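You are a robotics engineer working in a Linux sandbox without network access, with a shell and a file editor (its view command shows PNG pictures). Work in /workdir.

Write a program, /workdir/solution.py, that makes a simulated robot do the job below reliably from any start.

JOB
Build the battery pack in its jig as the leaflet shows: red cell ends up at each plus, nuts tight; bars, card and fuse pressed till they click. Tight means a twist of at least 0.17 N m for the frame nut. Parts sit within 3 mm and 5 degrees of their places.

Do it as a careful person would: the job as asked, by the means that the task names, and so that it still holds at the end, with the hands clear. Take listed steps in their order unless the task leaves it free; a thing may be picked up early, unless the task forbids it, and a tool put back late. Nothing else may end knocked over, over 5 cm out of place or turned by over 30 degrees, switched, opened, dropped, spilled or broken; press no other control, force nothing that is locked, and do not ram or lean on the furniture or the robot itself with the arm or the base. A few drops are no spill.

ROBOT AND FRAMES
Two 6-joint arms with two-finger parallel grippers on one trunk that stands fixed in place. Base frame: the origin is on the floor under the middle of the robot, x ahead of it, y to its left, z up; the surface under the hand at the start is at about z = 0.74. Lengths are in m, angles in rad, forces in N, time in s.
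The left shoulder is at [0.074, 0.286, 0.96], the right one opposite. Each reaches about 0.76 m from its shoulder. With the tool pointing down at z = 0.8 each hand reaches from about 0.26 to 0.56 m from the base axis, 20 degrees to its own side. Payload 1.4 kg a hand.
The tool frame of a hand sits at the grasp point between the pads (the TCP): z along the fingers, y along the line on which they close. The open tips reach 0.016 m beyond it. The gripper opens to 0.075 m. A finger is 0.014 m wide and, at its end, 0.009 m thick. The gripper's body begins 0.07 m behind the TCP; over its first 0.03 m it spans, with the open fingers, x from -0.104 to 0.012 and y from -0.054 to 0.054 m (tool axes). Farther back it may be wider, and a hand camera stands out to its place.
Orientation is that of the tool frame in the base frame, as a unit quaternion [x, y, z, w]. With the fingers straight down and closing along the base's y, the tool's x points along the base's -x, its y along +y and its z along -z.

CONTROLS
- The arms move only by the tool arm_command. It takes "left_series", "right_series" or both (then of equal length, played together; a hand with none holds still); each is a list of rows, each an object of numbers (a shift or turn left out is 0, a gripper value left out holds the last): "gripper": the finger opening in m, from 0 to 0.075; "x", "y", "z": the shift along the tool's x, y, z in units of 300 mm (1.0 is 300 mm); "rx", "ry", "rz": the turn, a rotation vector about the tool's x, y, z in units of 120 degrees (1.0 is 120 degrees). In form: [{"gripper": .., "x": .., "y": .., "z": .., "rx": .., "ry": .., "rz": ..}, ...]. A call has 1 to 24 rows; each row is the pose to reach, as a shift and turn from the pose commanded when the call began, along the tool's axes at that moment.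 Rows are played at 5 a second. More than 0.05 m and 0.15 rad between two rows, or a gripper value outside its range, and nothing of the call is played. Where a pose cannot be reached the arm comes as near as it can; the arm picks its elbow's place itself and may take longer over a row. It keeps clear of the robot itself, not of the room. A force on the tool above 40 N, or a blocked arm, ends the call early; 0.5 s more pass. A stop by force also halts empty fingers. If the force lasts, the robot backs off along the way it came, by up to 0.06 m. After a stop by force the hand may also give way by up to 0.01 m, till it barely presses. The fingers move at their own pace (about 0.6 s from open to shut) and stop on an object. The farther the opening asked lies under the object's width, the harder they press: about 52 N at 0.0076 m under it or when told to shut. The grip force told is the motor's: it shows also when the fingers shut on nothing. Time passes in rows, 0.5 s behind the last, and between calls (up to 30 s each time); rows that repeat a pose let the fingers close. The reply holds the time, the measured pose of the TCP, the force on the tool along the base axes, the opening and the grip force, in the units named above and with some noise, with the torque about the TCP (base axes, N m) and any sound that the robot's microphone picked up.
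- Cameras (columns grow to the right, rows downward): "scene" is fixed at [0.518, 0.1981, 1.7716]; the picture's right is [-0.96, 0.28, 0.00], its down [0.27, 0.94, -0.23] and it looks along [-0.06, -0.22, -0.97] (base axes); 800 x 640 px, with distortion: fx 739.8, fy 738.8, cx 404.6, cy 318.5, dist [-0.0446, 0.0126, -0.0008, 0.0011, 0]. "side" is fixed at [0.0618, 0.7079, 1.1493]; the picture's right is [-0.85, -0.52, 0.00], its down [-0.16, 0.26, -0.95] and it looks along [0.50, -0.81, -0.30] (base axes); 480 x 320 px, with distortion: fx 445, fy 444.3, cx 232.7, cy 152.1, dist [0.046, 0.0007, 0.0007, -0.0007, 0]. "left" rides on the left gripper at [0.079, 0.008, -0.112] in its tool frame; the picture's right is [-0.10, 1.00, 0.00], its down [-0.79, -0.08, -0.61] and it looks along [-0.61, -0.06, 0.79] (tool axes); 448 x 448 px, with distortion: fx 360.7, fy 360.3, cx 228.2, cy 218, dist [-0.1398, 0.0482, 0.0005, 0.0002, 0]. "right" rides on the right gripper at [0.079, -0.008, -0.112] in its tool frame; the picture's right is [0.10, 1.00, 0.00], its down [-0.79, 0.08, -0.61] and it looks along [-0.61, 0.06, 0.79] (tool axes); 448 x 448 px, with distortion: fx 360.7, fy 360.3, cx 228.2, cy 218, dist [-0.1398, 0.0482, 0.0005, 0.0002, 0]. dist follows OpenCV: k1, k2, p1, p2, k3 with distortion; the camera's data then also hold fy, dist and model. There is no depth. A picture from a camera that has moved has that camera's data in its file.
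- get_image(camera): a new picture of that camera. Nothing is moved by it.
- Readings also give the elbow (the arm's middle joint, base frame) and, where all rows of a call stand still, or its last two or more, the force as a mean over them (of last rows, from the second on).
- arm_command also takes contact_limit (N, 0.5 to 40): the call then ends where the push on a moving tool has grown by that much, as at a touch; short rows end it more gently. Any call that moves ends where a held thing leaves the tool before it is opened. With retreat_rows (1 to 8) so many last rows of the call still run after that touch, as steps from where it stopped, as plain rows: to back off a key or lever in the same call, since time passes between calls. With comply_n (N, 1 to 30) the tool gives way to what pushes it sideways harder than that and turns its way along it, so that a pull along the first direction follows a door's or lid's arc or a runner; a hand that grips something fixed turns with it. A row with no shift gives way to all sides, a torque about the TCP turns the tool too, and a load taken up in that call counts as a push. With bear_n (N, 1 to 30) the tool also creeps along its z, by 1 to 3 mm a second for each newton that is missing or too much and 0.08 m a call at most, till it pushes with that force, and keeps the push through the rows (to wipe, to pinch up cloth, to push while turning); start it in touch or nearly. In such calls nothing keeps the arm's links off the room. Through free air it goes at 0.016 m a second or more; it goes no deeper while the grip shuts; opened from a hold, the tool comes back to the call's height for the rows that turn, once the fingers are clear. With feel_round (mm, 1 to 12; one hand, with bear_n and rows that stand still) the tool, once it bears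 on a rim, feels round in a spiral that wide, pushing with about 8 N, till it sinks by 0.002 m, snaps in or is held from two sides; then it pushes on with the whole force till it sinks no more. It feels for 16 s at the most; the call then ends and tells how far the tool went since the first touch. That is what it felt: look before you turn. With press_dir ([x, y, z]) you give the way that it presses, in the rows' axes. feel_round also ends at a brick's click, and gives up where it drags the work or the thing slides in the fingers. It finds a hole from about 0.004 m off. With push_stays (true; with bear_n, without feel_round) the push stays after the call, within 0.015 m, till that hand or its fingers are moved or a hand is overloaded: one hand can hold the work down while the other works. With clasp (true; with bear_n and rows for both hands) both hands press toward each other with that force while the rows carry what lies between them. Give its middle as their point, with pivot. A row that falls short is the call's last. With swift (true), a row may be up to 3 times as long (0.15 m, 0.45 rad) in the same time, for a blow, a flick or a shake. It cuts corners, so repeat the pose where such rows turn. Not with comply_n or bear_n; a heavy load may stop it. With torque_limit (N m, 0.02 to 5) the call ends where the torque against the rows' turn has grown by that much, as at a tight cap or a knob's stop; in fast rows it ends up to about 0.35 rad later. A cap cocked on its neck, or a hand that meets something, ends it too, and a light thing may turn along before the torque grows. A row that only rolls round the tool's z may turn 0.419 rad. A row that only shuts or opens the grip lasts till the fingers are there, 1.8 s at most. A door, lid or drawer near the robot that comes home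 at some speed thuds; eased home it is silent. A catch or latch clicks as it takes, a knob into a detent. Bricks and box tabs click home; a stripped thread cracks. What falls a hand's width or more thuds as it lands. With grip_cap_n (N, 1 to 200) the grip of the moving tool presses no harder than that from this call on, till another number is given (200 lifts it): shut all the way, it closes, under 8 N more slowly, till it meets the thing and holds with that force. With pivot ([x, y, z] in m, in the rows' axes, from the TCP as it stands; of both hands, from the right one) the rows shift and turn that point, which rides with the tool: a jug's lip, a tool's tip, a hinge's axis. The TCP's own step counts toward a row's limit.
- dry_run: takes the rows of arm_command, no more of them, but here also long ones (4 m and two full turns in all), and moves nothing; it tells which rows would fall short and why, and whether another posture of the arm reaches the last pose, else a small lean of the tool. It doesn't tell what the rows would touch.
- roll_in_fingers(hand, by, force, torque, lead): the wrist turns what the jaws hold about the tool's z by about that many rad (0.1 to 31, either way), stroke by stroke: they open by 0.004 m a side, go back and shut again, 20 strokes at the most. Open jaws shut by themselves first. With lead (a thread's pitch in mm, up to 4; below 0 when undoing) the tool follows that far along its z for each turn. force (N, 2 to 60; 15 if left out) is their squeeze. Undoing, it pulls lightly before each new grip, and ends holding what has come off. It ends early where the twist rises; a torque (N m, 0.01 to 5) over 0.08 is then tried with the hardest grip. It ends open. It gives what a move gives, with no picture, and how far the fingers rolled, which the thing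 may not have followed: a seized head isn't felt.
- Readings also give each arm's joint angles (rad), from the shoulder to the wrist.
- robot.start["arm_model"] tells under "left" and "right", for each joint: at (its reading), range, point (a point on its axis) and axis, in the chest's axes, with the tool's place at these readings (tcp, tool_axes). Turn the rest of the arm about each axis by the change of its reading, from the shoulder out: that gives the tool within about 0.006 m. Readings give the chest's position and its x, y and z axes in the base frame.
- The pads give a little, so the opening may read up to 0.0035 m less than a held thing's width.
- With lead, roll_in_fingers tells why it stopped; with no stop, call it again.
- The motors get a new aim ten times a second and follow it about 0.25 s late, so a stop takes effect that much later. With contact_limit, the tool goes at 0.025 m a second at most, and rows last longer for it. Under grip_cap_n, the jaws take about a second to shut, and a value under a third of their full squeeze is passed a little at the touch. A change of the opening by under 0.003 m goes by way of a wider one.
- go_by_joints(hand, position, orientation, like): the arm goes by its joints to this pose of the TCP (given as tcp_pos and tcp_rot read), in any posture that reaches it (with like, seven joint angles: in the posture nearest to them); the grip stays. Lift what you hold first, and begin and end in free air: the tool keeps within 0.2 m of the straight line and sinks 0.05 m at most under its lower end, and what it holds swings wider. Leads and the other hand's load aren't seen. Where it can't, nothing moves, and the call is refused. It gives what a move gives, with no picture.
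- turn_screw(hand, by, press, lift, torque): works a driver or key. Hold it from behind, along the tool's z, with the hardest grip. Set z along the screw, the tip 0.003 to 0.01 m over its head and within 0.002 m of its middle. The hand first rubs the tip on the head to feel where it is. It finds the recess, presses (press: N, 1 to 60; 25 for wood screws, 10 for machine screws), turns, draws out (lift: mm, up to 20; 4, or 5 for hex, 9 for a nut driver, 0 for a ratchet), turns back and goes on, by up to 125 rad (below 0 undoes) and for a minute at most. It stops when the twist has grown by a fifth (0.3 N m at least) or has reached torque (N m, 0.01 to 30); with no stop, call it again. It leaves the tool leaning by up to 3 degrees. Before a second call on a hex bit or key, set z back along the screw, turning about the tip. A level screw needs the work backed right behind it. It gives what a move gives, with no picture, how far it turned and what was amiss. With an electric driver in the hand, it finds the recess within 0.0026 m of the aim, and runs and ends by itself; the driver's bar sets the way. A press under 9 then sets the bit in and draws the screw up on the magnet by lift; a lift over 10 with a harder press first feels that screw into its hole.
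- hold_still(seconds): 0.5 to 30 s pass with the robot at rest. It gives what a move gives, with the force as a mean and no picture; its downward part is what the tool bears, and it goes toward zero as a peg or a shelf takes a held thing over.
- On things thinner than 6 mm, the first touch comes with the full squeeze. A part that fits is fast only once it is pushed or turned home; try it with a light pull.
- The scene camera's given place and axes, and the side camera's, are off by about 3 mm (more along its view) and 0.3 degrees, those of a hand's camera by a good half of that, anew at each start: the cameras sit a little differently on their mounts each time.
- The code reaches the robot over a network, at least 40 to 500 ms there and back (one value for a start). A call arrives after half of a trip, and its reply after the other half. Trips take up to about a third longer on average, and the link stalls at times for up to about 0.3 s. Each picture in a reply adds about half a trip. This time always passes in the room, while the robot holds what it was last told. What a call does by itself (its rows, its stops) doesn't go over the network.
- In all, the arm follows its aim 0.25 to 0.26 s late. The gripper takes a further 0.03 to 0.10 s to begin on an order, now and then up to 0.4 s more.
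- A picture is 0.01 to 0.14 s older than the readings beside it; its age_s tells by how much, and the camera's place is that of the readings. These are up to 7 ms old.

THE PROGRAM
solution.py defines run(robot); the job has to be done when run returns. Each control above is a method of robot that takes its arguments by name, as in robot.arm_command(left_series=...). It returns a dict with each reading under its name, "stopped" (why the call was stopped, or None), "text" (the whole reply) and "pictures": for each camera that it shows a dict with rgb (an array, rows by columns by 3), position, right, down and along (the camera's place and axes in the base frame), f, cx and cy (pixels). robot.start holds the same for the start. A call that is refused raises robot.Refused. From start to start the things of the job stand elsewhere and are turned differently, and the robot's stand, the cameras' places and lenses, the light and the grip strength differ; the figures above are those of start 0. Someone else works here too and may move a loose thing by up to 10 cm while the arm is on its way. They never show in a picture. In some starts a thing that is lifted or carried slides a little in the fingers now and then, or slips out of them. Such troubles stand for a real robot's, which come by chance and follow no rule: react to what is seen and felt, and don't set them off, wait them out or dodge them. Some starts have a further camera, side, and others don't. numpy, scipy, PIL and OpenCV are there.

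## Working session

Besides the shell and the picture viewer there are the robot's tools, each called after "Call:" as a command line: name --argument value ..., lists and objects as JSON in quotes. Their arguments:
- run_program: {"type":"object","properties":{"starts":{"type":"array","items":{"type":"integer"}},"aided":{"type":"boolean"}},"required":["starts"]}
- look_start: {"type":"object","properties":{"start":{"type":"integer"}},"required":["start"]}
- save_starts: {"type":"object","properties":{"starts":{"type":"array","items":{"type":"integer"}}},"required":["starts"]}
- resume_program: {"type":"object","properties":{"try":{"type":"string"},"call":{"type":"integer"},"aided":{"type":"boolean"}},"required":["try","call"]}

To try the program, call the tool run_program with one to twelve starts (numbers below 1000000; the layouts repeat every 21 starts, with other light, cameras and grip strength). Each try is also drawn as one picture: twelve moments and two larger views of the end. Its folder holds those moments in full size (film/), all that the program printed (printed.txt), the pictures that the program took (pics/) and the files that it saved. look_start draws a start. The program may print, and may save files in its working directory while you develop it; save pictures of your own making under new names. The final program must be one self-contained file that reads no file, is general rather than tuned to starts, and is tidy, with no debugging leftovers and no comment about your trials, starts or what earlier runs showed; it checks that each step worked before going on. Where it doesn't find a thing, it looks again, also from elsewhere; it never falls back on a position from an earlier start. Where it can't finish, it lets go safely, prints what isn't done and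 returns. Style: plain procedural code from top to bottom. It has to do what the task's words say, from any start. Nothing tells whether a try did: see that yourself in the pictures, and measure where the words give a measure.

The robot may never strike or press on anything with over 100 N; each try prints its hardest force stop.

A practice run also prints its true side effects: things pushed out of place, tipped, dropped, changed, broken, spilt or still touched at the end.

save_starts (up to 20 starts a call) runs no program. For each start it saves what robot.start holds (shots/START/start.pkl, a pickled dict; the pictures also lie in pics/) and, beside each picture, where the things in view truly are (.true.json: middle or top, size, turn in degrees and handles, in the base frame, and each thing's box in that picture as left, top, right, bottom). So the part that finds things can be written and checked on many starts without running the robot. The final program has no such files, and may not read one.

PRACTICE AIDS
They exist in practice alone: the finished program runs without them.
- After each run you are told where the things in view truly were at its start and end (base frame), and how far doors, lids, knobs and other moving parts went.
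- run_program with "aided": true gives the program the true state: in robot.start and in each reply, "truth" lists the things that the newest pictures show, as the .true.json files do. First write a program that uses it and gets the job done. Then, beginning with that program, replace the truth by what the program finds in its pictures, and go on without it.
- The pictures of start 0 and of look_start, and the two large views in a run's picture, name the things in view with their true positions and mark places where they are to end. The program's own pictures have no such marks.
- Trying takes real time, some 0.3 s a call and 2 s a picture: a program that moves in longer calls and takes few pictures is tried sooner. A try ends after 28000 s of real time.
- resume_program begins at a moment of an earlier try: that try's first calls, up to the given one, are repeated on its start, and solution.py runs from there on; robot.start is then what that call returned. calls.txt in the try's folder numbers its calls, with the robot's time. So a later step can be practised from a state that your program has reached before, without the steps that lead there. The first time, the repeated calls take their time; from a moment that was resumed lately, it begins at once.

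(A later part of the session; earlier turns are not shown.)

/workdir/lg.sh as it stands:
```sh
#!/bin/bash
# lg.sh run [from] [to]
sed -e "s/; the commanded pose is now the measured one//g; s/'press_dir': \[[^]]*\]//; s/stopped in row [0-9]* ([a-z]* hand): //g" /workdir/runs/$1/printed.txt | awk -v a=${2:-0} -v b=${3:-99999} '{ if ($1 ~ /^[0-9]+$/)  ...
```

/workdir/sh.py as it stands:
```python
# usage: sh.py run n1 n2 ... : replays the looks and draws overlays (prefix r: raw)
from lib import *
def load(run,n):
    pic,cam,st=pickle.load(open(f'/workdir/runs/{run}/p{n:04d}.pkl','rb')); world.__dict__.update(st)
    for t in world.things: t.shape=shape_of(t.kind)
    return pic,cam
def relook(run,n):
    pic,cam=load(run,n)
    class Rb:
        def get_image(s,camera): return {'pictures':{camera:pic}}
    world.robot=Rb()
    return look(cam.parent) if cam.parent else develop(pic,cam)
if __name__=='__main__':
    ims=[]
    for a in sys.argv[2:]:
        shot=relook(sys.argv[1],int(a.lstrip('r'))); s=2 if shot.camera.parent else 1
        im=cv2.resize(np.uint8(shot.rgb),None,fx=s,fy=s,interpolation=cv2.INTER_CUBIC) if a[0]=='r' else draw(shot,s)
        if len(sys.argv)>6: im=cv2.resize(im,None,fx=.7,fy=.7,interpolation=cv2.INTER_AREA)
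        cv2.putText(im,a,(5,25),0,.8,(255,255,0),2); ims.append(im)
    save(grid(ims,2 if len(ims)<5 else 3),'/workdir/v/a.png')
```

View /workdir/start0/pics/000_scene.png

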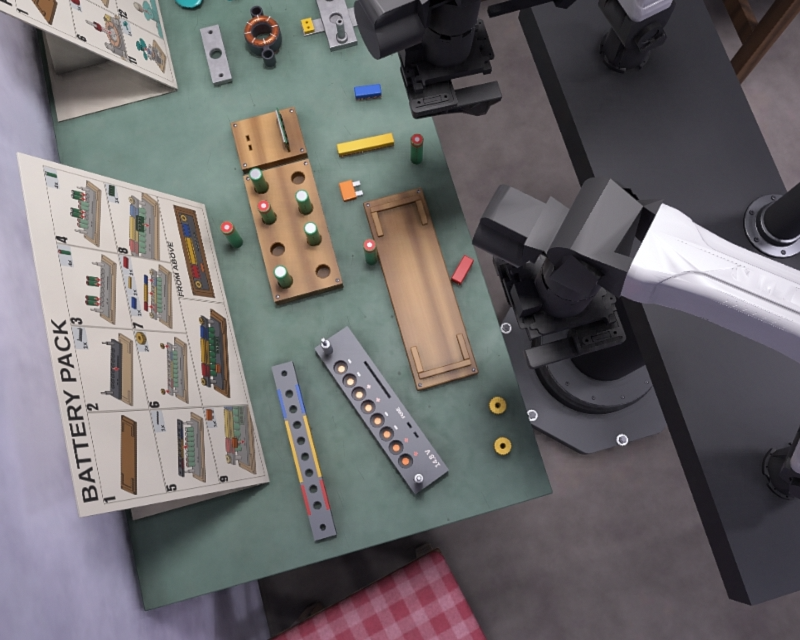

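```bash
cd /workdir; W=260 ./lg.sh 014_start9 215 470; ls runs/014_start9 | grep -v '^p0\|^ck'; ls shots/9 shots/9/pics
```

```text
  215 look l hand [1.2 0.3 0.0 -0.1 0.0 0.1] card!! 0.52/0.07 minus cell 0.74/0.58[-0.7 -0.5 -0.0 0.1 1.1 0.0]
   seated [1.6 -0.8 -4.5 -0.4 0.2 0.3] [0.1 -1.8 -4.5]
CHECKPOINT 215 real 563s
PICK frame left at[596.3 209.3 742.7] cost 3.2 legs 1 pitch 30/30 pad[-0.0 0.0 11.0]
  216 t412 arm_ l n10 d[210.4 236.5 -58.4] got[210.2 236.4 -57.3] F[3.7 -0.5 0.0] gap44.0  
  217 look l hand [1.5 -0.7 0.3 -0.0 0.2 -0.0] frame 0.95/0.77[0.5 1.6 0.0 -0.2 -0.0 -0.1]
  218 t414 arm_ l n4 d[1.2 1.3 -20.6] got[1.1 0.8 -18.0] F[1.9 0.3 1.3] gap44.0  
  219 look l hand [-0.4 0.3 0.6 -0.1 -0.1 0.1] frame 0.94/0.76[0.0 0.8 0.0 -0.0 -0.0 0.1]
  220 t416 arm_ l n4 d[-0.6 1.9 -22.7] got[-2.4 1.2 -23.9] F[5.1 0.1 1.6] gap43.6  
  221 t417 arm_ l n2 d[1.6 0.5 1.2] got[2.7 0.2 0.5] F[5.6 0.6 1.1] gap43.7  
  222 t418 arm_ l n2 d[-1.1 0.3 0.7] got[-0.4 -0.4 0.2] F[5.6 -0.1 -0.3] gap43.7  
  223 t418 arm_ l n2 d[-0.7 0.6 0.5] got[-2.0 0.8 0.2] F[4.4 0.2 -1.4] gap43.7  
  224 t420 arm_ l n3 d[-0.0 0.0 -0.0] got[1.1 -0.2 2.7] F[-4.2 -0.9 -0.2] gap29.0  
  225 t421 arm_ l n4 d[-0.1 0.2 40.5] got[-0.8 -0.5 36.0] F[-0.4 -0.1 -1.1] gap29.0  
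  226 t424 arm_ l n12 d[-209.9 -159.6 83.3] got[-210.8 -157.4 85.6] F[3.0 -0.4 0.3] gap29.0  
  227 look l hand [1.1 0.4 0.1 -0.2 -0.1 -0.1] frame 0.89/0.64[0.0 -0.4 1.5 -0.3 0.0 0.0] card!! 0.43/0.01
  228 t426 arm_ l n3 d[0.1 -3.0 -19.4] got[-0.4 -4.0 -17.0] F[-0.5 0.0 0.5] gap29.0  
  229 t427 arm_ l n2 d[0.6 1.1 -2.4] got[0.5 1.5 -2.5] F[-0.4 -0.7 1.2] gap29.0  
  230 look l hand [-0.5 0.0 0.0 -0.1 -0.0 0.2] frame 0.87/0.64[-0.0 0.1 -0.1 0.1 0.1 -0.0] card!! 0.47/0.07
  231 t428 arm_ l n2 d[0.1 0.0 -2.0] got[-0.5 -0.7 -2.2] F[-2.7 1.0 -0.6] gap29.0  
  232 t429 arm_ l n2 d[0.4 0.6 0.1] got[-0.1 0.4 -1.6] F[2.9 -0.1 -1.0] gap29.0  
  233 t430 arm_ l n2 d[0.5 0.2 1.7] got[-0.6 1.0 1.6] F[2.1 -0.9 -0.6] gap29.0  
  234 t431 arm_ l n2 d[1.0 -0.9 0.2] got[1.3 -1.0 1.3] F[-1.0 0.2 -1.4] gap29.0  
  235 t432 arm_ l n2 d[-0.3 0.1 -1.1] got[-0.2 -0.3 -0.1] F[0.9 0.3 0.4] gap29.0  
   before [-0.0 -0.5 29.9 0.1 -0.3 -0.1] [0.2 -0.4 29.9]
  236 t451 arm_ l n10 d[0.0 -0.0 0.0] got[0.0 -1.2 -31.7] F[-3.3 4.1 9.6] gap29.0 {'bear_n': 8, , 'feel_round': 3}  the left tool went since the first touch: [0.0007, 0.0001, -0.0005]
   after [0.2 -1.5 -1.3 -1.4 0.5 -0.1] [0.2 -1.5 -1.3]
  237 look l hand [0.4 1.3 -1.2 -0.4 -0.1 -0.2] frame 0.87/0.49[0.0 0.3 0.5 1.2 0.0 -0.1]
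   seen [1.6 -0.2 0.1 -0.3 0.3 0.2] [1.6 -0.2 0.1]
  238 t453 arm_ l n3 d[0.0 -0.0 0.0] got[0.2 1.7 -2.9] F[0.4 0.2 1.5] gap36.0  
  239 t454 arm_ l n4 d[0.2 0.4 40.4] got[1.3 -1.0 37.9] F[0.2 0.0 -1.6] gap36.0  
  240 look l hand [1.4 0.0 0.2 -0.1 0.1 0.0] frame 0.91/0.75[-0.3 -0.3 -0.4 -0.2 -1.7 -0.1] card!! 0.39/0.05
   seated [1.3 -0.5 -0.3 -0.5 -1.4 0.2] [1.3 -0.6 -0.3]
CHECKPOINT 240 real 632s
PICK nut left at[321.0 226.9 742.9] cost 0.4 legs 1 pitch 0/0 pad[-0.0 0.0 10.0]
  241 t460 arm_ l n21 d[-72.7 170.8 -65.6] got[-73.4 172.7 -61.9] F[0.1 -0.8 2.4] gap36.0  
  242 look l hand [-1.4 -0.5 0.4 -0.0 -0.2 -0.0] 
  243 t462 arm_ l n4 d[-1.4 -1.7 -23.2] got[-2.1 -1.2 -22.8] F[0.4 -0.2 0.8] gap36.0  
  244 look l hand [-1.4 0.5 0.3 -0.1 -0.2 -0.3] 
  245 t464 arm_ l n4 d[0.1 -1.6 -20.3] got[-0.1 -1.0 -20.3] F[-0.4 -0.2 0.6] gap36.0  
  246 t465 arm_ l n3 d[-0.0 -0.0 -0.0] got[0.1 0.1 -0.3] F[0.0 0.5 0.4] gap21.1  
  247 t466 arm_ l n4 d[0.2 0.3 40.2] got[1.2 -0.5 38.1] F[0.4 1.0 -0.9] gap21.1  
  248 t472 arm_ l n23 d[71.0 -67.8 82.6] got[71.0 -67.8 82.7] F[-2.9 1.7 -1.4] gap21.1  
  249 look l hand [0.5 -0.2 0.6 -0.1 -0.1 0.0] nut 0.69/0.40[-0.6 -0.3 0.4 -1.2 2.0 0.0]
  250 t473 arm_ l n3 d[0.8 0.1 -16.2] got[-0.4 -1.1 -15.1] F[0.0 -0.5 0.4] gap21.1  
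  251 t474 arm_ l n2 d[1.2 0.9 -1.2] got[0.5 0.7 -1.4] F[-0.8 0.8 -0.3] gap21.1  
  252 t475 arm_ l n2 d[0.6 0.3 0.2] got[0.5 1.2 -0.3] F[2.9 -1.3 -1.0] gap21.1  
  253 look l hand [-0.5 -0.3 0.5 -0.1 0.1 0.2] nut 0.66/0.42[-0.0 -0.0 0.0 -0.0 -0.0 -0.0]
  254 t476 arm_ l n2 d[0.6 -0.5 -1.1] got[-0.1 -0.4 0.2] F[-1.5 0.6 -0.9] gap21.1  
  255 t477 arm_ l n2 d[0.6 -0.2 -1.3] got[1.2 -1.8 -1.6] F[0.7 0.7 1.7] gap21.1  
  256 t478 arm_ l n2 d[-0.7 1.5 0.2] got[-0.7 1.6 -0.6] F[0.6 -0.1 -1.2] gap21.1  
   before [-0.0 -0.1 15.9 -0.0 -0.0 -0.0] [0.0 0.1 15.9]
  257 t496 arm_ l n10 d[0.0 -0.0 0.0] got[-0.8 -2.8 -10.7] F[0.9 1.0 9.1] gap21.1 {'bear_n': 8, , 'feel_round': 3}  the left tool went since the first touch: [0.0005, 0.0, -0.0012]
   after [1.7 0.9 5.3 -1.2 0.9 -0.3] [-0.6 -1.8 5.3]
  258 look l hand [2.5 0.4 -0.0 -0.3 0.2 -0.2] nut 0.62/0.44[-0.1 -0.1 1.6 -0.4 0.5 0.0]
   seen [-0.8 -0.1 6.9 -1.4 1.7 -0.1] [0.6 0.6 6.9]
  259 t571 roll l n0 d got[-5.8 0.4 -1.9] F[0.9 -1.0 -0.6] gap74.9 {'hand': 'left', 'by': 12, 'force': 15, 'torque': 0.25, 'lead': 1.5}  fingers rolled: 9.599 strokes: 4
   nut [-4.4 0.9 4.9]
  260 t634 roll l n0 d got[2.4 -0.3 -2.0] F[2.4 -0.8 -0.7] gap54.8 {'hand': 'left', 'by': 12, 'force': 15, 'torque': 0.25, 'lead': 1.5}  fingers rolled: 12.008 strokes: 5
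   nut [-2.1 -0.5 3.1]
  261 t694 roll l n0 d got[0.4 1.2 -2.4] F[-0.6 -0.7 0.2] gap54.8 {'hand': 'left', 'by': 12, 'force': 15, 'torque': 0.25, 'lead': 1.5}  fingers rolled: 12.008 strokes: 5
   nut [-1.4 -0.5 1.0]
  262 t764 roll l n0 d got[1.0 1.5 -0.1] F[-2.0 0.6 0.2] gap74.5 {'hand': 'left', 'by': 12, 'force': 15, 'torque': 0.25, 'lead': 1.5} the twist at the wrist rose to the torque asked for fingers rolled: 3.944 strokes: 4 stopped: the twist at the wrist rose to t
   nut [-0.7 2.3 0.7]
  263 t765 arm_ l n3 d[0.0 0.0 0.0] got[-0.4 0.0 -0.3] F[0.4 0.6 0.3] gap28.9  
  264 t766 arm_ l n4 d[0.2 0.5 40.5] got[0.1 -0.3 38.9] F[0.5 0.2 -1.7] gap28.9  
  265 look l hand [-0.6 1.0 0.7 -0.1 -0.0 0.2] nut 0.66/0.45[1.1 0.2 0.7 -0.3 0.5 -0.0]
   seated [-0.2 -1.5 1.3 -1.5 0.7 22.2] [-0.9 1.2 1.3]
CHECKPOINT 265 real 986s
PICK nut left at[403.0 235.4 743.1] cost 1.1 legs 1 pitch 0/0 pad[0.0 0.0 10.0]
  266 t772 arm_ l n22 d[11.0 75.1 -82.1] got[8.8 73.9 -79.5] F[-0.7 -0.4 1.6] gap37.1  
  267 look l hand [-0.8 -1.3 1.1 -0.1 -0.1 -0.4] nut 0.72/0.56[-0.4 -0.3 0.6 0.9 0.0 -0.0] nut 0.84/0.80[0.4 -0.1 0.0 0.0 0.0 0.0]
  268 t774 arm_ l n4 d[1.7 0.0 -22.6] got[1.5 1.4 -22.8] F[0.3 -0.7 1.2] gap37.1  
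  269 look l hand [0.1 -0.9 0.4 -0.1 0.1 -0.1] 
  270 t775 arm_ l n3 d[-0.4 -0.8 -19.7] got[-0.6 0.4 -19.6] F[-0.1 -0.1 0.9] gap37.1  
  271 t776 arm_ l n2 d[0.4 -1.0 -0.3] got[0.0 -0.5 -1.3] F[-2.2 0.5 0.3] gap37.1  
  272 t777 arm_ l n2 d[0.5 -0.5 1.0] got[0.1 -1.0 -0.4] F[1.7 0.3 -0.9] gap37.1  
  273 t778 arm_ l n2 d[0.4 0.6 1.4] got[1.1 0.4 1.0] F[0.0 -0.1 -1.6] gap37.1  
  274 t780 arm_ l n3 d[0.0 0.0 0.0] got[-0.1 0.7 0.3] F[0.8 0.2 -0.4] gap21.3  
  275 t781 arm_ l n4 d[0.2 0.3 40.3] got[0.4 0.3 40.0] F[0.0 -0.2 -2.2] gap21.3  
  276 t785 arm_ l n15 d[-16.2 -290.8 83.3] got[-18.1 -291.4 84.6] F[-1.0 0.4 -0.1] gap21.3  
  277 look l hand [-3.5 -0.0 0.5 -0.1 -0.4 -0.3] nut 0.62/0.72[-0.1 -0.2 -0.1 0.7 -0.5 0.0]
  278 t786 arm_ l n3 d[1.0 -2.1 -17.4] got[0.1 0.4 -16.8] F[0.2 -0.1 0.7] gap21.3  
  279 t787 arm_ l n2 d[1.1 -2.1 -0.6] got[2.3 -2.7 -1.3] F[0.1 -0.1 -0.5] gap21.3  
  280 look l hand [1.1 -0.2 0.2 -0.1 -0.0 0.1] nut 0.69/0.73[0.4 0.7 -1.0 0.6 -0.3 0.0]
  281 t788 arm_ l n2 d[-0.9 1.5 -0.2] got[-1.2 1.7 -0.8] F[2.8 -2.5 2.1] gap21.3  
   before [-0.4 -0.1 16.1 -0.2 -0.2 0.1] [-0.3 -0.1 16.1]
  282 t806 arm_ l n10 d[-0.0 0.0 0.0] got[-2.0 -1.8 -1.9] F[2.8 0.2 10.9] gap21.3 {'bear_n': 8, , 'feel_round': 3}  the left tool went since the first touch: [-0.0001, -0.0004, 0.0]
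   after [-2.5 -2.7 14.2 -1.6 -0.0 -0.4] [-2.4 -2.6 14.2]
  283 look l hand [-1.6 -1.4 -1.3 0.1 0.2 -0.3] nut 0.62/0.75[0.2 0.4 -0.3 1.3 -0.8 0.0]
   seen [-0.3 -1.6 15.2 -0.5 -0.9 -0.1] [-0.2 -1.6 15.2]
  284 t830 roll l n0 d got[3.6 7.1 -15.2] F[-4.4 2.5 -0.1] gap5.3 {'hand': 'left', 'by': 12, 'force': 15, 'torque': 0.25, 'lead': 1.5} the grip shut on nothing heard: thud fingers rolled: 3.491 strokes: 2 stopped: the grip shut on nothing
   nut [-0.7 1.6 -0.5]
  285 t831 arm_ l n3 d[0.0 0.0 -0.0] got[-0.2 0.4 -0.6] F[1.9 -1.5 0.5] gap29.4  
  286 t832 arm_ l n4 d[0.0 0.9 40.5] got[0.4 0.7 40.9] F[-4.1 3.3 -1.3] gap29.4  
  287 look l hand [-0.6 -0.4 -0.4 -0.2 -0.1 0.1] nut!! 0.19/0.00
   seated [-0.7 1.6 -0.5 -1.5 -3.4 -84.3] [-0.7 1.6 -0.5]
CHECKPOINT 287 real 1073s
PICK blue bar left at[453.1 -16.3 743.1] cost 3.6 legs 1 pitch 0/0 pad[0.0 -0.0 15.0]
  288 t836 arm_ l n12 d[65.4 33.0 -81.5] got[64.7 33.6 -79.6] F[0.0 -1.4 0.2] gap26.2  
  289 look l hand [-0.9 0.1 0.9 -0.2 -0.1 -0.0] 
  290 t838 arm_ l n4 d[0.6 -2.1 -21.0] got[0.8 -0.7 -21.9] F[-0.1 -0.6 0.9] gap26.2  
  291 look l hand [-0.4 -0.7 0.7 -0.2 -0.1 -0.1] 
  292 t840 arm_ l n3 d[-0.9 -1.1 -19.0] got[-0.9 -0.5 -19.0] F[-0.1 0.7 1.2] gap26.2  
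  293 t841 arm_ l n3 d[0.0 0.0 0.0] got[0.7 -0.7 0.1] F[-1.6 1.6 1.6] gap14.6  
  294 t842 arm_ l n4 d[0.1 0.6 40.7] got[-1.5 1.5 36.8] F[0.3 -0.2 -0.7] gap14.6  
  295 t848 arm_ l n24 d[-62.8 2.9 81.8] got[-63.6 3.4 81.3] F[-0.8 -1.1 -0.8] gap14.6  
  296 t849 arm_ l n1 d[-0.0 -0.3 -13.3] got[0.7 -0.1 -11.3] F[1.9 -1.6 0.2] gap14.6  
  297 look l hand [0.4 0.5 0.4 -0.0 -0.2 0.3] blue bar 0.81/0.85[0.2 0.9 0.0 -1.9 -0.2 -0.2]
  298 t850 arm_ l n3 d[-0.4 -2.7 -17.7] got[0.5 -5.3 -16.2] F[-1.6 2.9 -1.4] gap14.6  
  299 t851 arm_ l n2 d[-0.9 2.4 -1.6] got[-2.2 2.6 -2.8] F[1.7 -2.4 0.2] gap14.6  
  300 t852 arm_ l n2 d[1.3 -0.3 1.2] got[1.4 -0.3 1.3] F[-1.9 2.6 -0.8] gap14.6  
  301 look l hand [0.2 0.7 0.5 -0.1 -0.1 0.2] blue bar 0.85/0.90[0.1 -0.0 -0.1 -0.0 -0.1 0.0] nut!! 0.39/0.18
  302 t854 arm_ l n2 d[-0.9 -0.2 -1.4] got[-1.5 -1.9 -0.2] F[0.4 1.4 0.7] gap14.6  
  303 t855 arm_ l n2 d[0.6 1.7 -1.2] got[0.5 1.4 -1.4] F[-2.3 2.0 -0.5] gap14.6  
   before [-0.1 -0.2 8.1 0.3 0.0 0.0] [-0.1 -0.2 8.1]
  304 t857 arm_ l n10 d[0.0 -0.0 -0.0] got[1.2 1.7 -5.3] F[3.0 -4.3 6.3] gap14.6 {'bear_n': 25, , 'feel_round': 3} it sank and bears again, or is held from two sides the left tool went since the first touch: [0.0002, 0.0005, -0.0009] heard: snap it sank and be
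   after [1.4 1.7 3.0 0.1 -0.7 0.2] [1.4 1.7 3.0]
  305 look l hand [0.1 -0.2 -0.3 -0.2 -0.0 0.2] blue bar 0.81/0.89[0.0 1.0 1.9 2.7 0.1 0.0] nut!! 0.17/0.13
   seen [1.2 2.8 5.1 2.7 -0.8 -0.0] [1.3 2.8 5.1]
  306 t859 arm_ l n3 d[0.0 0.0 -0.0] got[-0.7 -1.1 -1.3] F[0.5 -0.3 1.3] gap21.5  
  307 t860 arm_ l n4 d[0.2 0.7 40.6] got[-0.5 2.0 36.6] F[0.3 -0.6 -1.5] gap21.5  
  308 look l hand [0.9 0.3 0.1 -0.1 -0.0 0.1] blue bar 0.88/0.91[-0.1 -0.2 0.8 -1.0 -0.0 0.2] nut!! 0.25/0.03
   seated [1.2 2.5 5.9 1.7 -0.8 0.1] [1.2 2.5 5.9]
CHECKPOINT 308 real 1114s
PICK yellow bar right at[398.4 -279.8 743.3] cost 9.9 legs 2 pitch 23/22 pad[0.0 0.0 15.0]
  309 t866 arm_ l n21 d[-196.0 536.7 95.7] got[-195.1 535.0 97.2] F[0.2 0.1 -0.4] gap21.5  
  310 t869 arm_ r n11 d[192.6 239.2 -185.1] got[192.7 241.1 -183.7] F[-1.4 0.6 1.2] gap29.7  
  311 look r hand [-0.5 -0.3 0.2 -0.0 0.0 0.1] yellow bar 0.96/0.38[0.4 -0.3 0.0 -0.0 0.0 -0.0]
  312 t871 arm_ r n4 d[0.1 -1.2 -21.6] got[-0.7 -1.5 -23.2] F[-0.3 0.2 0.9] gap29.7  
  313 look r hand [-0.9 0.1 0.1 -0.1 -0.0 0.1] 
  314 t872 arm_ r n3 d[-0.0 1.0 -18.8] got[-0.7 0.4 -18.9] F[-1.5 -0.1 1.3] gap29.7  
  315 t874 arm_ r n2 d[0.7 0.6 0.1] got[0.2 -0.1 0.1] F[-0.7 -0.3 -0.1] gap29.7  
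  316 t874 arm_ r n2 d[0.5 0.7 -0.0] got[1.8 0.6 0.1] F[-1.5 0.1 0.9] gap29.7  
  317 t876 arm_ r n2 d[-1.2 0.1 -0.2] got[-1.7 -0.1 -0.8] F[0.9 0.7 0.1] gap29.7  
  318 t877 arm_ r n3 d[0.0 -0.0 0.0] got[0.1 -0.1 0.1] F[0.2 -0.7 0.4] gap14.4  
  319 t878 arm_ r n4 d[0.3 -0.1 40.4] got[1.4 0.5 39.8] F[-1.0 0.0 -0.6] gap14.4  
  320 t882 arm_ r n14 d[-58.6 134.7 -19.5] got[-60.1 132.5 -19.8] F[2.4 1.1 -0.8] gap14.4  
  321 look r hand [-0.0 -0.5 0.1 0.3 0.2 0.4] yellow bar 0.86/0.32[-0.2 1.9 0.2 0.2 0.1 0.1]
  322 t883 arm_ r n3 d[2.7 3.7 -16.0] got[3.4 4.0 -14.9] F[-0.4 0.3 0.6] gap14.4  
  323 t884 arm_ r n2 d[-0.5 -0.8 -1.1] got[-0.2 0.2 -1.0] F[-1.3 -1.2 0.8] gap14.4  
  324 look r hand [-0.8 0.8 -0.1 0.1 -0.1 0.1] yellow bar 0.90/0.39[-0.0 -0.3 0.3 0.3 -0.0 -0.1]
  325 t886 arm_ r n2 d[-0.8 -2.2 -2.8] got[0.6 -2.9 -2.7] F[-1.0 -1.0 0.4] gap14.4  
  326 t887 arm_ r n2 d[-1.3 0.7 -0.1] got[-1.4 1.0 -0.4] F[0.2 0.0 0.0] gap14.4  
  327 t888 arm_ r n2 d[-0.0 -0.4 0.3] got[0.0 0.0 0.0] F[1.0 -0.4 -0.7] gap14.4  
  328 t888 arm_ r n2 d[-0.0 -0.4 0.3] got[-1.8 -0.8 -0.4] F[1.7 1.3 -2.4] gap14.4  
  329 t890 arm_ r n2 d[1.8 0.3 0.7] got[1.4 -0.8 0.8] F[-0.2 0.6 -1.1] gap14.4  
  330 t890 arm_ r n2 d[0.4 1.2 -2.1] got[2.0 2.4 -0.6] F[-2.1 -0.1 0.9] gap14.4  
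  331 t891 arm_ r n2 d[-1.5 -1.2 -1.5] got[-1.4 -0.6 -0.9] F[-1.5 -1.3 3.9] gap14.4  
  332 t892 arm_ r n2 d[-0.1 -0.6 -0.6] got[0.1 -0.5 -0.2] F[-0.1 -0.2 6.7] gap14.4  
  333 t894 arm_ r n3 d[0.0 0.0 0.0] got[-0.4 -0.1 -1.4] F[0.5 -0.8 0.0] gap21.7  
  334 t895 arm_ r n4 d[0.5 -0.3 40.5] got[0.5 -0.7 38.8] F[-0.4 -0.6 -1.7] gap21.7  
  335 look r hand [0.1 0.2 0.5 0.1 0.2 0.2] yellow bar 0.89/0.29[0.4 -0.0 0.6 0.1 0.2 -0.1]
PICK yellow bar left at[340.1 -139.5 744.4] cost 2.5 legs 1 pitch 0/0 pad[0.0 -0.0 15.0]
  336 t899 arm_ r n14 d[-137.5 -374.8 184.7] got[-137.7 -374.9 182.5] F[0.5 0.2 -1.8] gap21.7  
  337 t905 arm_ l n24 d[217.4 -585.4 -91.2] got[215.8 -585.1 -89.4] F[-4.0 4.9 -1.2] gap29.8  
  338 t907 arm_ l n7 d[-72.8 -86.1 -79.8] got[-73.9 -84.7 -78.5] F[-1.0 1.3 1.1] gap29.8  
  339 look l hand [-0.4 -1.4 1.5 0.1 0.1 0.4] yellow bar 0.97/0.56[0.1 -1.1 -0.3 -0.2 0.1 0.2]
  340 t908 arm_ l n4 d[3.1 -1.2 -22.3] got[2.2 -1.6 -21.7] F[-0.8 -1.4 1.3] gap29.8  
  341 look l hand [-0.2 -0.1 1.3 -0.1 0.0 0.2] 
  342 t910 arm_ l n3 d[0.7 0.1 -19.7] got[-1.4 -0.8 -19.1] F[-0.2 0.1 0.5] gap29.8  
  343 t911 arm_ l n2 d[1.5 0.9 -0.8] got[1.5 2.2 -4.8] F[1.6 -3.8 -0.8] gap29.8  
  344 t912 arm_ l n2 d[-0.5 -1.3 3.7] got[1.1 -2.7 4.9] F[0.0 1.4 -0.3] gap29.8  
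  345 t913 arm_ l n2 d[-1.6 1.4 -1.1] got[-1.5 1.3 -0.4] F[-1.4 2.6 -0.1] gap29.8  
  346 t914 arm_ l n3 d[0.0 0.0 0.0] got[-0.3 -0.3 0.1] F[-0.2 0.2 -0.4] gap14.6  
  347 t915 arm_ l n4 d[0.3 0.8 40.7] got[0.3 1.1 37.9] F[0.2 -1.2 -2.3] gap14.6  
  348 t919 arm_ l n14 d[48.7 198.9 62.3] got[49.0 198.9 66.4] F[2.0 -1.3 0.1] gap14.6  
  349 look l hand [0.2 0.2 0.0 -0.2 -0.1 0.5] yellow bar 0.91/0.31[-0.2 0.6 1.9 0.1 0.1 -0.1] nut!! 0.35/0.33
  350 t921 arm_ l n4 d[-1.5 -0.0 -22.5] got[-2.5 -1.4 -21.9] F[-1.3 2.0 1.6] gap14.6  
  351 look l hand [0.4 0.5 0.1 -0.3 -0.0 0.0] yellow bar 0.92/0.30[-0.1 -0.7 -1.0 -1.0 -0.0 0.0]
  352 t922 arm_ l n2 d[0.2 0.5 -1.5] got[-0.4 -0.2 -0.0] F[1.2 -3.0 5.2] gap14.6  
  353 t923 arm_ l n2 d[0.7 0.5 -1.4] got[0.5 0.5 -0.3] F[-0.5 -2.0 6.3] gap14.6  
  354 t924 arm_ l n2 d[0.1 0.1 -1.2] got[-0.1 -0.1 -0.3] F[1.1 -2.3 7.2] gap14.6  
  355 t925 arm_ l n2 d[0.2 0.2 -0.9] got[-0.2 0.2 -0.2] F[1.1 -4.4 10.5] gap14.6  
   before [0.4 0.0 8.9 0.1 0.1 0.4] [-0.4 -0.0 8.9]
  356 t932 arm_ l n10 d[-0.0 -0.0 0.0] got[-0.3 2.4 -3.5] F[-0.1 0.4 2.1] gap14.6 {'bear_n': 25, , 'feel_round': 3} it sank and bears again, or is held from two sides the left tool went since the first touch: [0.0002, 0.0028, -0.004] heard: snap it sank and be
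   after [0.1 -2.7 5.4 -0.4 1.3 0.1] [-0.1 2.8 5.4]
  357 look l hand [0.4 0.7 0.1 -0.2 -0.1 0.1] yellow bar 0.93/0.30[-0.0 0.1 0.1 -0.1 -0.0 0.1]
   seen [-0.8 -3.0 5.5 -0.4 1.5 0.1] [0.8 3.0 5.5]
  358 t934 arm_ l n3 d[0.0 0.0 -0.0] got[-1.5 -1.1 -1.9] F[0.5 -0.1 0.8] gap21.9  
  359 t935 arm_ l n4 d[0.2 0.5 40.7] got[0.4 -0.3 39.1] F[0.2 -0.2 -1.2] gap21.9  
  360 look l hand [1.1 0.7 0.3 -0.1 0.1 0.1] yellow bar 0.96/0.36[0.0 -0.0 0.5 -0.4 -0.1 0.1] nut!! 0.25/0.08
   seated [-0.8 -3.0 6.0 -0.8 1.4 0.1] [0.8 3.0 6.0]
CHECKPOINT 360 real 1209s
PICK red bar left at[426.2 298.7 743.5] cost 1.0 legs 1 pitch 0/0 pad[-0.0 -0.0 15.0]
  361 t942 arm_ l n24 d[35.4 245.7 -45.8] got[34.3 245.5 -43.1] F[0.5 -0.4 0.5] gap29.7  
  362 t943 arm_ l n2 d[-0.4 -0.2 -37.1] got[-0.2 -0.9 -37.4] F[0.6 0.6 0.4] gap29.7  
  363 look l hand [0.5 -0.6 0.5 -0.1 0.2 -0.1] red bar 0.93/1.00[0.4 0.6 0.0 -0.0 -0.0 -0.4]
  364 t944 arm_ l n4 d[0.3 0.5 -22.5] got[-0.1 1.6 -21.3] F[-0.7 -0.4 1.4] gap29.7  
  365 look l hand [1.0 -1.0 0.8 -0.1 0.2 -0.0] 
  366 t946 arm_ l n4 d[-0.6 0.4 -20.8] got[-1.5 0.7 -21.7] F[-0.4 0.4 0.4] gap29.7  
  367 t947 arm_ l n2 d[0.8 -0.4 0.7] got[0.5 -0.4 -0.4] F[-2.6 -0.6 0.3] gap29.7  
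  368 t949 arm_ l n3 d[0.0 0.0 0.0] got[0.1 -0.1 0.2] F[0.1 -0.7 -0.4] gap14.3  
  369 t950 arm_ l n4 d[0.2 0.1 40.6] got[-0.3 -0.3 37.8] F[0.0 0.0 -1.7] gap14.3  
  370 t956 arm_ l n24 d[-31.5 -155.0 82.8] got[-31.7 -155.1 84.5] F[1.2 -0.6 -0.9] gap14.3  
  371 t958 arm_ l n6 d[-1.5 -26.8 -14.2] got[-1.6 -26.3 -12.7] F[-0.6 0.0 -0.7] gap14.3  
  372 look l hand [1.3 1.0 0.1 -0.2 -0.1 0.0] red bar 0.70/0.97[-0.1 -0.7 -0.3 0.7 0.2 0.3] nut 0.58/0.55[-1.5 -0.0 0.1 -0.0 -0.1 -0.0]
  373 t959 arm_ l n3 d[-1.2 -1.0 -19.2] got[-1.8 -1.3 -19.5] F[-0.3 0.8 1.6] gap14.3  
  374 look l hand [0.6 0.7 0.4 -0.1 -0.3 0.0] red bar 0.75/0.97[0.1 0.4 0.3 -1.5 -0.1 -0.2]
  375 t961 arm_ l n2 d[-0.1 -1.2 -1.7] got[-0.4 -2.9 -2.8] F[-1.9 2.1 1.9] gap14.3  
  376 t962 arm_ l n2 d[0.3 1.7 1.1] got[-0.2 1.1 0.9] F[-0.1 1.2 -0.6] gap14.3  
  377 t963 arm_ l n2 d[0.5 0.5 0.2] got[0.4 0.0 0.0] F[-2.0 1.9 0.3] gap14.3  
   before [-0.1 -0.5 8.1 0.1 -0.2 0.2] [-0.1 -0.5 8.1]
  378 t965 arm_ l n10 d[0.0 0.0 -0.0] got[-0.2 3.5 -5.0] F[0.7 -0.5 2.6] gap14.3 {'bear_n': 25, , 'feel_round': 3} it sank and bears again, or is held from two sides the left tool went since the first touch: [0.0001, 0.0004, -0.0007] heard: snap it sank and be
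   after [-0.2 3.0 3.2 0.2 -0.3 0.3] [-0.2 3.0 3.2]
  379 look l hand [-0.5 -0.2 0.4 -0.2 -0.1 0.2] red bar 0.83/0.98[0.1 0.4 1.0 0.2 0.0 -0.0]
   seen [-0.2 2.8 3.8 0.2 -0.5 0.1] [-0.2 2.9 3.8]
  380 t967 arm_ l n3 d[0.0 -0.0 -0.0] got[-0.8 -1.3 0.2] F[0.3 0.4 1.7] gap21.5  
  381 t968 arm_ l n4 d[0.2 0.4 40.6] got[0.5 0.4 38.2] F[0.8 -0.7 -0.3] gap21.5  
  382 look l hand [0.8 0.3 0.6 -0.2 -0.0 0.1] red bar 0.88/0.99[0.3 -0.2 0.5 0.1 -0.2 -0.1]
   seated [0.0 2.7 4.3 0.4 -0.7 -0.0] [0.1 2.7 4.3]
CHECKPOINT 382 real 1261s
  383 dry right hand would fall short: row 4 (row 4: the arm would meet the other arm; short by 0.108 m and 0.
  384 dry right hand would fall short: row 4 (row 4: the arm would meet the other arm; short by 0.114 m and 0.
  385 dry right hand would fall short: row 4 (row 4: the arm would meet the other arm; short by 0.103 m and 0.
  386 dry right hand would fall short: row 4 (row 4: the arm would meet the other arm; short by 0.129 m and 0.
  387 dry right hand would fall short: row 4 (row 4: the arm would meet the other arm; short by 0.114 m and 0.
PICK card right at[501.2 -226.2 747.3] cost 4.2 legs 1 pitch 27/30 pad[-3.0 0.0 30.0]
  388 t975 arm_ l n21 d[-194.9 400.9 97.1] got[-194.9 402.1 96.8] F[1.4 1.6 0.9] gap21.5  
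  389 t978 arm_ r n14 d[297.3 289.5 -162.1] got[296.0 288.3 -161.9] F[-2.7 -0.1 1.0] gap73.2  
  390 look r hand [-0.1 0.0 -0.4 0.1 -0.0 0.1] card 0.88/0.83[0.7 0.1 0.1 0.0 0.1 -0.3]
  391 t980 arm_ r n4 d[2.0 1.4 -20.7] got[2.5 2.3 -19.5] F[-0.6 -0.3 0.7] gap73.2  
  392 look r hand [-0.4 -0.6 0.0 0.1 0.1 0.2] 
  393 t982 arm_ r n4 d[-1.1 -0.4 -21.5] got[-1.2 -1.6 -22.3] F[-1.6 -0.1 1.3] gap73.2  
  394 t983 arm_ r n2 d[0.0 0.9 0.8] got[0.6 1.2 0.8] F[-2.7 0.0 0.4] gap73.2  
  395 t984 arm_ r n3 d[0.0 0.0 -0.0] got[0.5 -0.3 -0.2] F[-0.2 0.2 0.4] gap58.4  
  396 t985 arm_ r n4 d[0.3 -0.2 40.6] got[0.0 -0.3 37.5] F[1.2 -0.2 -2.3] gap58.4  
  397 t990 arm_ r n17 d[-149.7 245.6 12.4] got[-149.8 248.1 15.3] F[-0.8 -0.2 0.3] gap58.4  
  398 look r hand [-0.3 0.0 -0.2 -0.1 0.1 0.2] yellow bar!! 0.62/0.14 card 0.84/0.45[-1.3 0.1 -0.1 0.1 5.3 -0.1] minus cell 0.49/0.81[-1.0 0.7 0.3 0.3 0.5 0.0] minus cell 0.97/0.85[-1.2 -0.7 0.5 -0.2 0.4 -0.0] blue bar 0.83/0.91[-6.5 -1.5 -0.0 -0.4 -0.3 -2.0] 
  399 t992 arm_ r n4 d[-2.0 -2.7 -20.4] got[-1.2 -5.1 -21.2] F[-0.3 1.2 3.7] gap58.4  
  400 t993 arm_ r n2 d[-1.1 2.1 0.7] got[-0.9 1.4 -0.4] F[1.1 0.3 1.2] gap58.4  
  401 look r hand [-1.2 -1.5 1.4 0.4 0.0 0.1] yellow bar 0.87/0.15[13.0 2.5 0.2 0.1 -0.4 0.7] card 0.61/0.59[-1.9 -0.1 -0.5 -0.1 3.2 -0.1] blue bar 0.46/0.91[1.4 -0.2 -0.6 -0.1 -0.2 0.3]
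  402 t994 arm_ r n2 d[-1.9 2.3 -0.6] got[-4.1 1.4 -2.5] F[1.7 2.1 -1.1] gap58.4  
  403 t995 arm_ r n2 d[2.4 0.5 1.7] got[4.3 3.2 4.2] F[-0.1 -2.2 1.1] gap58.4  
  404 t996 arm_ r n2 d[-1.8 -2.6 -2.4] got[-2.7 -4.5 -4.2] F[1.2 1.8 0.3] gap58.4  
  405 t997 arm_ r n2 d[1.0 1.5 1.7] got[0.4 1.2 1.3] F[0.5 -0.1 -0.9] gap58.4  
  406 t998 arm_ r n2 d[0.5 0.5 0.4] got[1.0 1.6 0.9] F[-0.8 -2.2 -0.5] gap58.4  
   before [0.5 1.2 14.9 -0.2 -0.3 0.1] [0.6 1.2 14.9]
  407 t1016 arm_ r n10 d[-0.0 0.0 -0.0] got[-0.3 0.4 -7.4] F[-0.3 -2.0 6.8] gap58.4 {'bear_n': 25, , 'feel_round': 3}  the right tool went since the first touch: [0.0003, 0.0015, -0.0018]
   after [4.0 1.1 9.1 -0.5 -6.4 -2.1] [4.1 1.1 9.1]
  408 look r hand [-3.3 0.1 -0.1 0.2 -0.4 0.5] yellow bar 0.79/0.19[-8.5 0.4 -1.2 -0.0 0.6 -0.1] card 0.60/0.65[1.7 -0.0 0.5 -0.0 -1.9 -0.0] minus cell 0.75/0.68[-0.4 0.2 0.1 0.1 0.2 0.0] blue bar!! 0.19/0.70
   seen [8.3 1.1 12.0 -0.4 -8.7 -2.7] [8.3 1.1 12.0]
  409 t1018 arm_ r n3 d[-0.0 -0.0 0.0] got[-12.9 -5.4 -11.3] F[-1.2 -1.5 1.1] gap65.5  
  410 t1019 arm_ r n4 d[0.8 -0.6 40.5] got[-0.3 -1.5 37.3] F[0.2 0.4 -1.6] gap65.5  
  411 look r hand [2.0 0.6 -0.2 -0.0 0.4 -0.2] yellow bar 0.80/0.14[-1.5 0.0 0.0 -0.0 0.1 0.0] card!! 0.21/0.75 minus cell 1.00/0.80[-0.5 -0.3 0.0 -0.3 0.4 0.0]
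   seated [8.3 1.1 12.0 -0.4 -8.7 -2.7] [8.3 1.1 12.0]
CHECKPOINT 411 real 1352s
  412 dry every row is in reach
PICK fuse right at[380.5 -177.3 747.8] cost 16.5 legs 2 pitch 15/15 pad[-5.5 0.0 22.0]
  413 t1026 arm_ r n16 d[56.1 -175.1 -31.6] got[56.5 -176.0 -30.8] F[-0.9 -0.8 1.0] gap42.6  
  414 look r hand [-0.7 0.8 -0.2 0.2 0.2 0.1] 
  415 t1028 arm_ r n4 d[-0.4 -0.3 -22.1] got[-0.0 -1.4 -20.8] F[0.9 -0.9 1.3] gap42.6  
  416 look r hand [-0.8 1.1 0.5 -0.0 0.1 0.0] 
  417 t1030 arm_ r n4 d[0.2 -0.0 -21.1] got[0.7 -0.8 -21.5] F[0.1 0.4 1.9] gap42.6  
  418 t1031 arm_ r n2 d[-0.6 0.9 0.4] got[-1.0 1.8 -0.1] F[1.0 0.5 1.2] gap42.6  
  419 t1032 arm_ r n2 d[0.4 -0.9 0.5] got[0.8 -1.5 0.2] F[-1.3 -0.4 -0.2] gap42.6  
  420 t1033 arm_ r n3 d[0.0 0.0 -0.0] got[0.3 1.2 0.1] F[-1.1 -0.8 0.9] gap27.5  
  421 t1034 arm_ r n4 d[0.5 -0.3 40.6] got[0.2 -0.3 39.6] F[0.8 0.3 -0.6] gap27.5  
  422 t1036 arm_ r n6 d[-68.4 -97.6 -19.0] got[-69.1 -99.1 -19.7] F[0.4 0.2 -1.5] gap27.5  
  423 look r hand [-0.8 0.7 0.5 0.1 0.3 0.1] fuse 0.74/0.38[2.6 0.2 1.0 0.3 -1.1 -0.0]
  424 t1038 arm_ r n3 d[1.3 0.0 -12.8] got[1.6 -0.8 -10.9] F[-0.2 -1.0 0.7] gap27.5  
  425 look r hand [-1.0 0.9 0.3 0.1 0.2 0.0] fuse 0.75/0.40[0.1 -0.0 -0.2 0.1 -0.3 -0.1]
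  426 t1039 arm_ r n2 d[0.8 0.0 -3.8] got[2.5 -0.6 -4.2] F[-0.8 0.2 0.1] gap27.5  
  427 t1040 arm_ r n2 d[-2.0 0.7 0.3] got[-1.6 0.9 -0.1] F[1.1 0.1 -0.6] gap27.5  
  428 t1041 arm_ r n2 d[-0.4 -0.2 0.4] got[-1.2 0.3 -0.6] F[1.4 -0.4 -2.1] gap27.5  
  429 t1042 arm_ r n2 d[0.9 -0.5 1.0] got[1.8 -1.1 1.6] F[0.8 0.7 -0.1] gap27.5  
  430 t1043 arm_ r n2 d[-0.9 0.6 -0.6] got[-0.9 0.7 -0.2] F[1.7 0.5 -0.7] gap27.5  
  431 t1044 arm_ r n2 d[0.1 -0.1 -2.5] got[1.0 0.2 -1.8] F[-1.0 -1.3 0.9] gap27.5  
  432 t1045 arm_ r n2 d[-0.9 -0.2 -0.7] got[-0.8 0.3 -0.5] F[-0.5 0.6 0.4] gap27.5  
  433 t1046 arm_ r n3 d[0.0 -0.0 -0.0] got[0.3 -0.9 -0.3] F[-1.3 0.4 0.6] gap34.8  
  434 t1047 arm_ r n4 d[0.5 -0.1 40.6] got[0.0 0.1 40.1] F[-0.4 0.1 -0.9] gap34.8  
  435 look r hand [-2.7 0.2 0.3 0.1 -0.0 -0.2] fuse 0.97/0.59[0.2 -0.1 -0.6 -0.4 -0.5 -0.2]
  436 dry every row is in reach
PICK fuse right at[320.4 -275.2 747.8] cost 7.2 legs 1 pitch -30/60 pad[-5.5 0.0 22.0]
  437 t1050 arm_ r n8 d[2.7 6.3 0.2] got[4.2 6.9 -0.9] F[-1.0 -2.1 0.7] gap42.6  
  438 look r hand [-1.4 0.3 -0.9 0.3 0.1 0.2] fuse 0.79/0.53[0.3 1.3 -2.2 0.1 -0.0 0.1]
  439 t1052 arm_ r n4 d[-2.7 -3.2 -19.6] got[-3.0 -5.3 -17.1] F[-0.4 -0.1 1.6] gap42.6  
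  440 t1052 arm_ r n2 d[0.6 2.3 -2.3] got[0.9 2.4 -3.5] F[-1.1 -1.2 0.4] gap42.6  
  441 look r hand [-1.0 0.6 -0.2 0.1 0.3 0.1] 
  442 t1054 arm_ r n3 d[0.0 -0.7 -19.0] got[-0.9 -1.5 -16.1] F[0.0 -0.4 1.2] gap42.6  
  443 t1055 arm_ r n2 d[1.2 0.9 -2.6] got[0.5 -0.7 -0.8] F[-1.7 -0.4 4.7] gap42.3  
  444 t1056 arm_ r n2 d[0.7 1.7 -1.8] got[0.3 -0.4 -0.1] F[-0.5 2.8 4.6] gap42.3  
  445 t1057 arm_ r n2 d[0.4 2.1 -1.7] got[0.1 0.7 -0.2] F[-2.7 -0.9 4.6] gap42.5  
  446 t1058 arm_ r n3 d[-0.0 0.0 -0.0] got[0.8 0.2 -0.1] F[1.9 2.5 4.5] gap27.5  
  447 t1060 arm_ r n4 d[0.7 -0.3 40.5] got[4.1 2.2 33.2] F[1.1 1.0 -1.8] gap27.5  
  448 t1065 arm_ r n24 d[16.9 353.0 93.0] got[16.4 355.6 96.9] F[-0.2 -1.2 1.5] gap27.5  
  449 t1067 arm_ r n5 d[-2.3 1.2 -70.0] got[-1.6 -1.4 -70.2] F[-0.4 0.7 1.6] gap27.5  
  450 look r hand [-0.5 -0.7 1.2 0.1 0.3 0.3] yellow bar!! 0.67/0.11 card!! 0.25/0.68 fuse 0.97/0.47[-0.5 0.1 -1.6 0.2 2.2 0.1] nut!! 0.50/0.30
  451 t1069 arm_ r n3 d[-1.3 1.3 -18.3] got[-1.0 0.8 -18.5] F[0.1 -1.5 1.8] gap27.5  
  452 look r hand [-0.6 -0.1 -0.3 0.1 0.2 0.0] yellow bar!! 0.62/0.11 card!! 0.43/0.61 blue bar 0.76/0.92[8.9 -2.7 -0.2 -0.2 -0.2 -3.9] fuse 0.98/0.42[0.6 -0.0 0.0 -0.0 -0.4 0.0]
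  453 t1070 arm_ r n2 d[-0.2 0.3 -2.7] got[0.3 -1.0 -4.4] F[-0.6 -2.2 1.4] gap27.5  
  454 t1071 arm_ r n2 d[-0.6 1.0 1.6] got[-0.3 2.0 1.1] F[-0.1 -1.8 0.2] gap27.5  
  455 t1072 arm_ r n2 d[-0.3 -1.0 0.5] got[-0.2 -0.8 -0.3] F[0.8 1.6 -0.9] gap27.5  
   before [0.1 0.1 12.0 0.2 -0.1 0.1] [0.1 0.1 12.0]
  456 t1079 arm_ r n10 d[-0.0 -0.0 -0.0] got[4.5 -0.1 -13.9] F[-0.6 0.1 2.0] gap27.5 {'bear_n': 25, , 'feel_round': 3} it sank and bears again, or is held from two sides right hand out of reach, approached as far as the arm can: row 10 (row 10: the arm would m
   after [7.7 0.4 1.5 1.5 -7.6 -1.5] [7.7 0.4 1.4]
  457 look r hand [-2.3 -0.8 2.9 0.4 -0.0 0.1] card!! 0.37/0.56 blue bar 0.95/0.90[3.4 -0.9 0.2 0.1 0.2 0.9] fuse 0.97/0.21[1.9 -0.0 0.4 -0.1 -0.9 0.0]
   seen [13.0 -0.8 3.0 1.3 -8.5 -1.9] [13.0 -0.8 2.9]
  458 t1080 arm_ r n3 d[-0.0 0.0 0.0] got[-0.1 0.1 -1.3] F[-0.4 -0.4 1.2] gap34.4  
  459 t1082 arm_ r n4 d[1.0 -0.6 40.4] got[0.4 -1.6 36.2] F[-0.6 0.9 -1.0] gap34.4  
  460 look r hand [2.0 1.2 -4.4 -0.4 0.2 -0.3] yellow bar!! 0.57/0.11 card!! 0.41/0.70 red bar 0.83/0.99[2.3 -1.3 -0.0 0.0 0.0 0.7] fuse 0.64/0.29[0.5 0.5 -0.3 -0.7 -1.1 0.0] nut!! 0.37/0.35
   seated [13.5 -0.3 2.8 0.5 -9.6 -2.0] [13.5 -0.3 2.7]
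CHECKPOINT 460 real 1452s
  461 t1088 arm_ r n24 d[-143.2 -626.5 161.4] got[-141.2 -627.6 161.1] F[1.4 -1.8 0.2] gap34.4  
calls.txt
film
film.png
pics
printed.txt
solution.py
shots/9:
pics
start.pkl

shots/9/pics:
000_left.json
000_left.png
000_right.json
000_right.png
000_scene.json
000_scene.png
000_side.json
000_side.png
```

```bash
cd /workdir; cat shots/9/pics/000_scene.true.json | head -c 5000; echo; cat ba2.py
```

```text
from ba1 import *
V,O,D,z0=pickle.load(open('v/ba.pkl','rb'))
for c in V: c['G']=grads(c['rgb'])
D.update(hp=22,fp=22,rhp=50,hcx=-19,hcw=1.5,hsz=85,dx=0.8,dz=38,ry=100,rx=50,rsx=44,rsy=94,kx=50,ky=40)
free=[k for k in D if k not in('hmx','dz','bz0','hp','fp','rhp','dx')]
for reach in(6,5,4,4,3,3,2.5,2.5,2,2,2): z0=bundle(V,O,D,z0,free,reach,reach/4)
print({k:round(float(v),2) for k,v in D.items()})
for o in O: print(o[0],np.round(o[1:],1))
for c in V: del c['G']
pickle.dump((V,O,D,z0),open('v/ba2.pkl','wb'))cat: shots/9/pics/000_scene.true.json: No such file or directory
```

```bash
cd /workdir; export OMP_NUM_THREADS=1; python sh.py 014_start9 r390 r398 r401 r408
```

```text
(no output)
```

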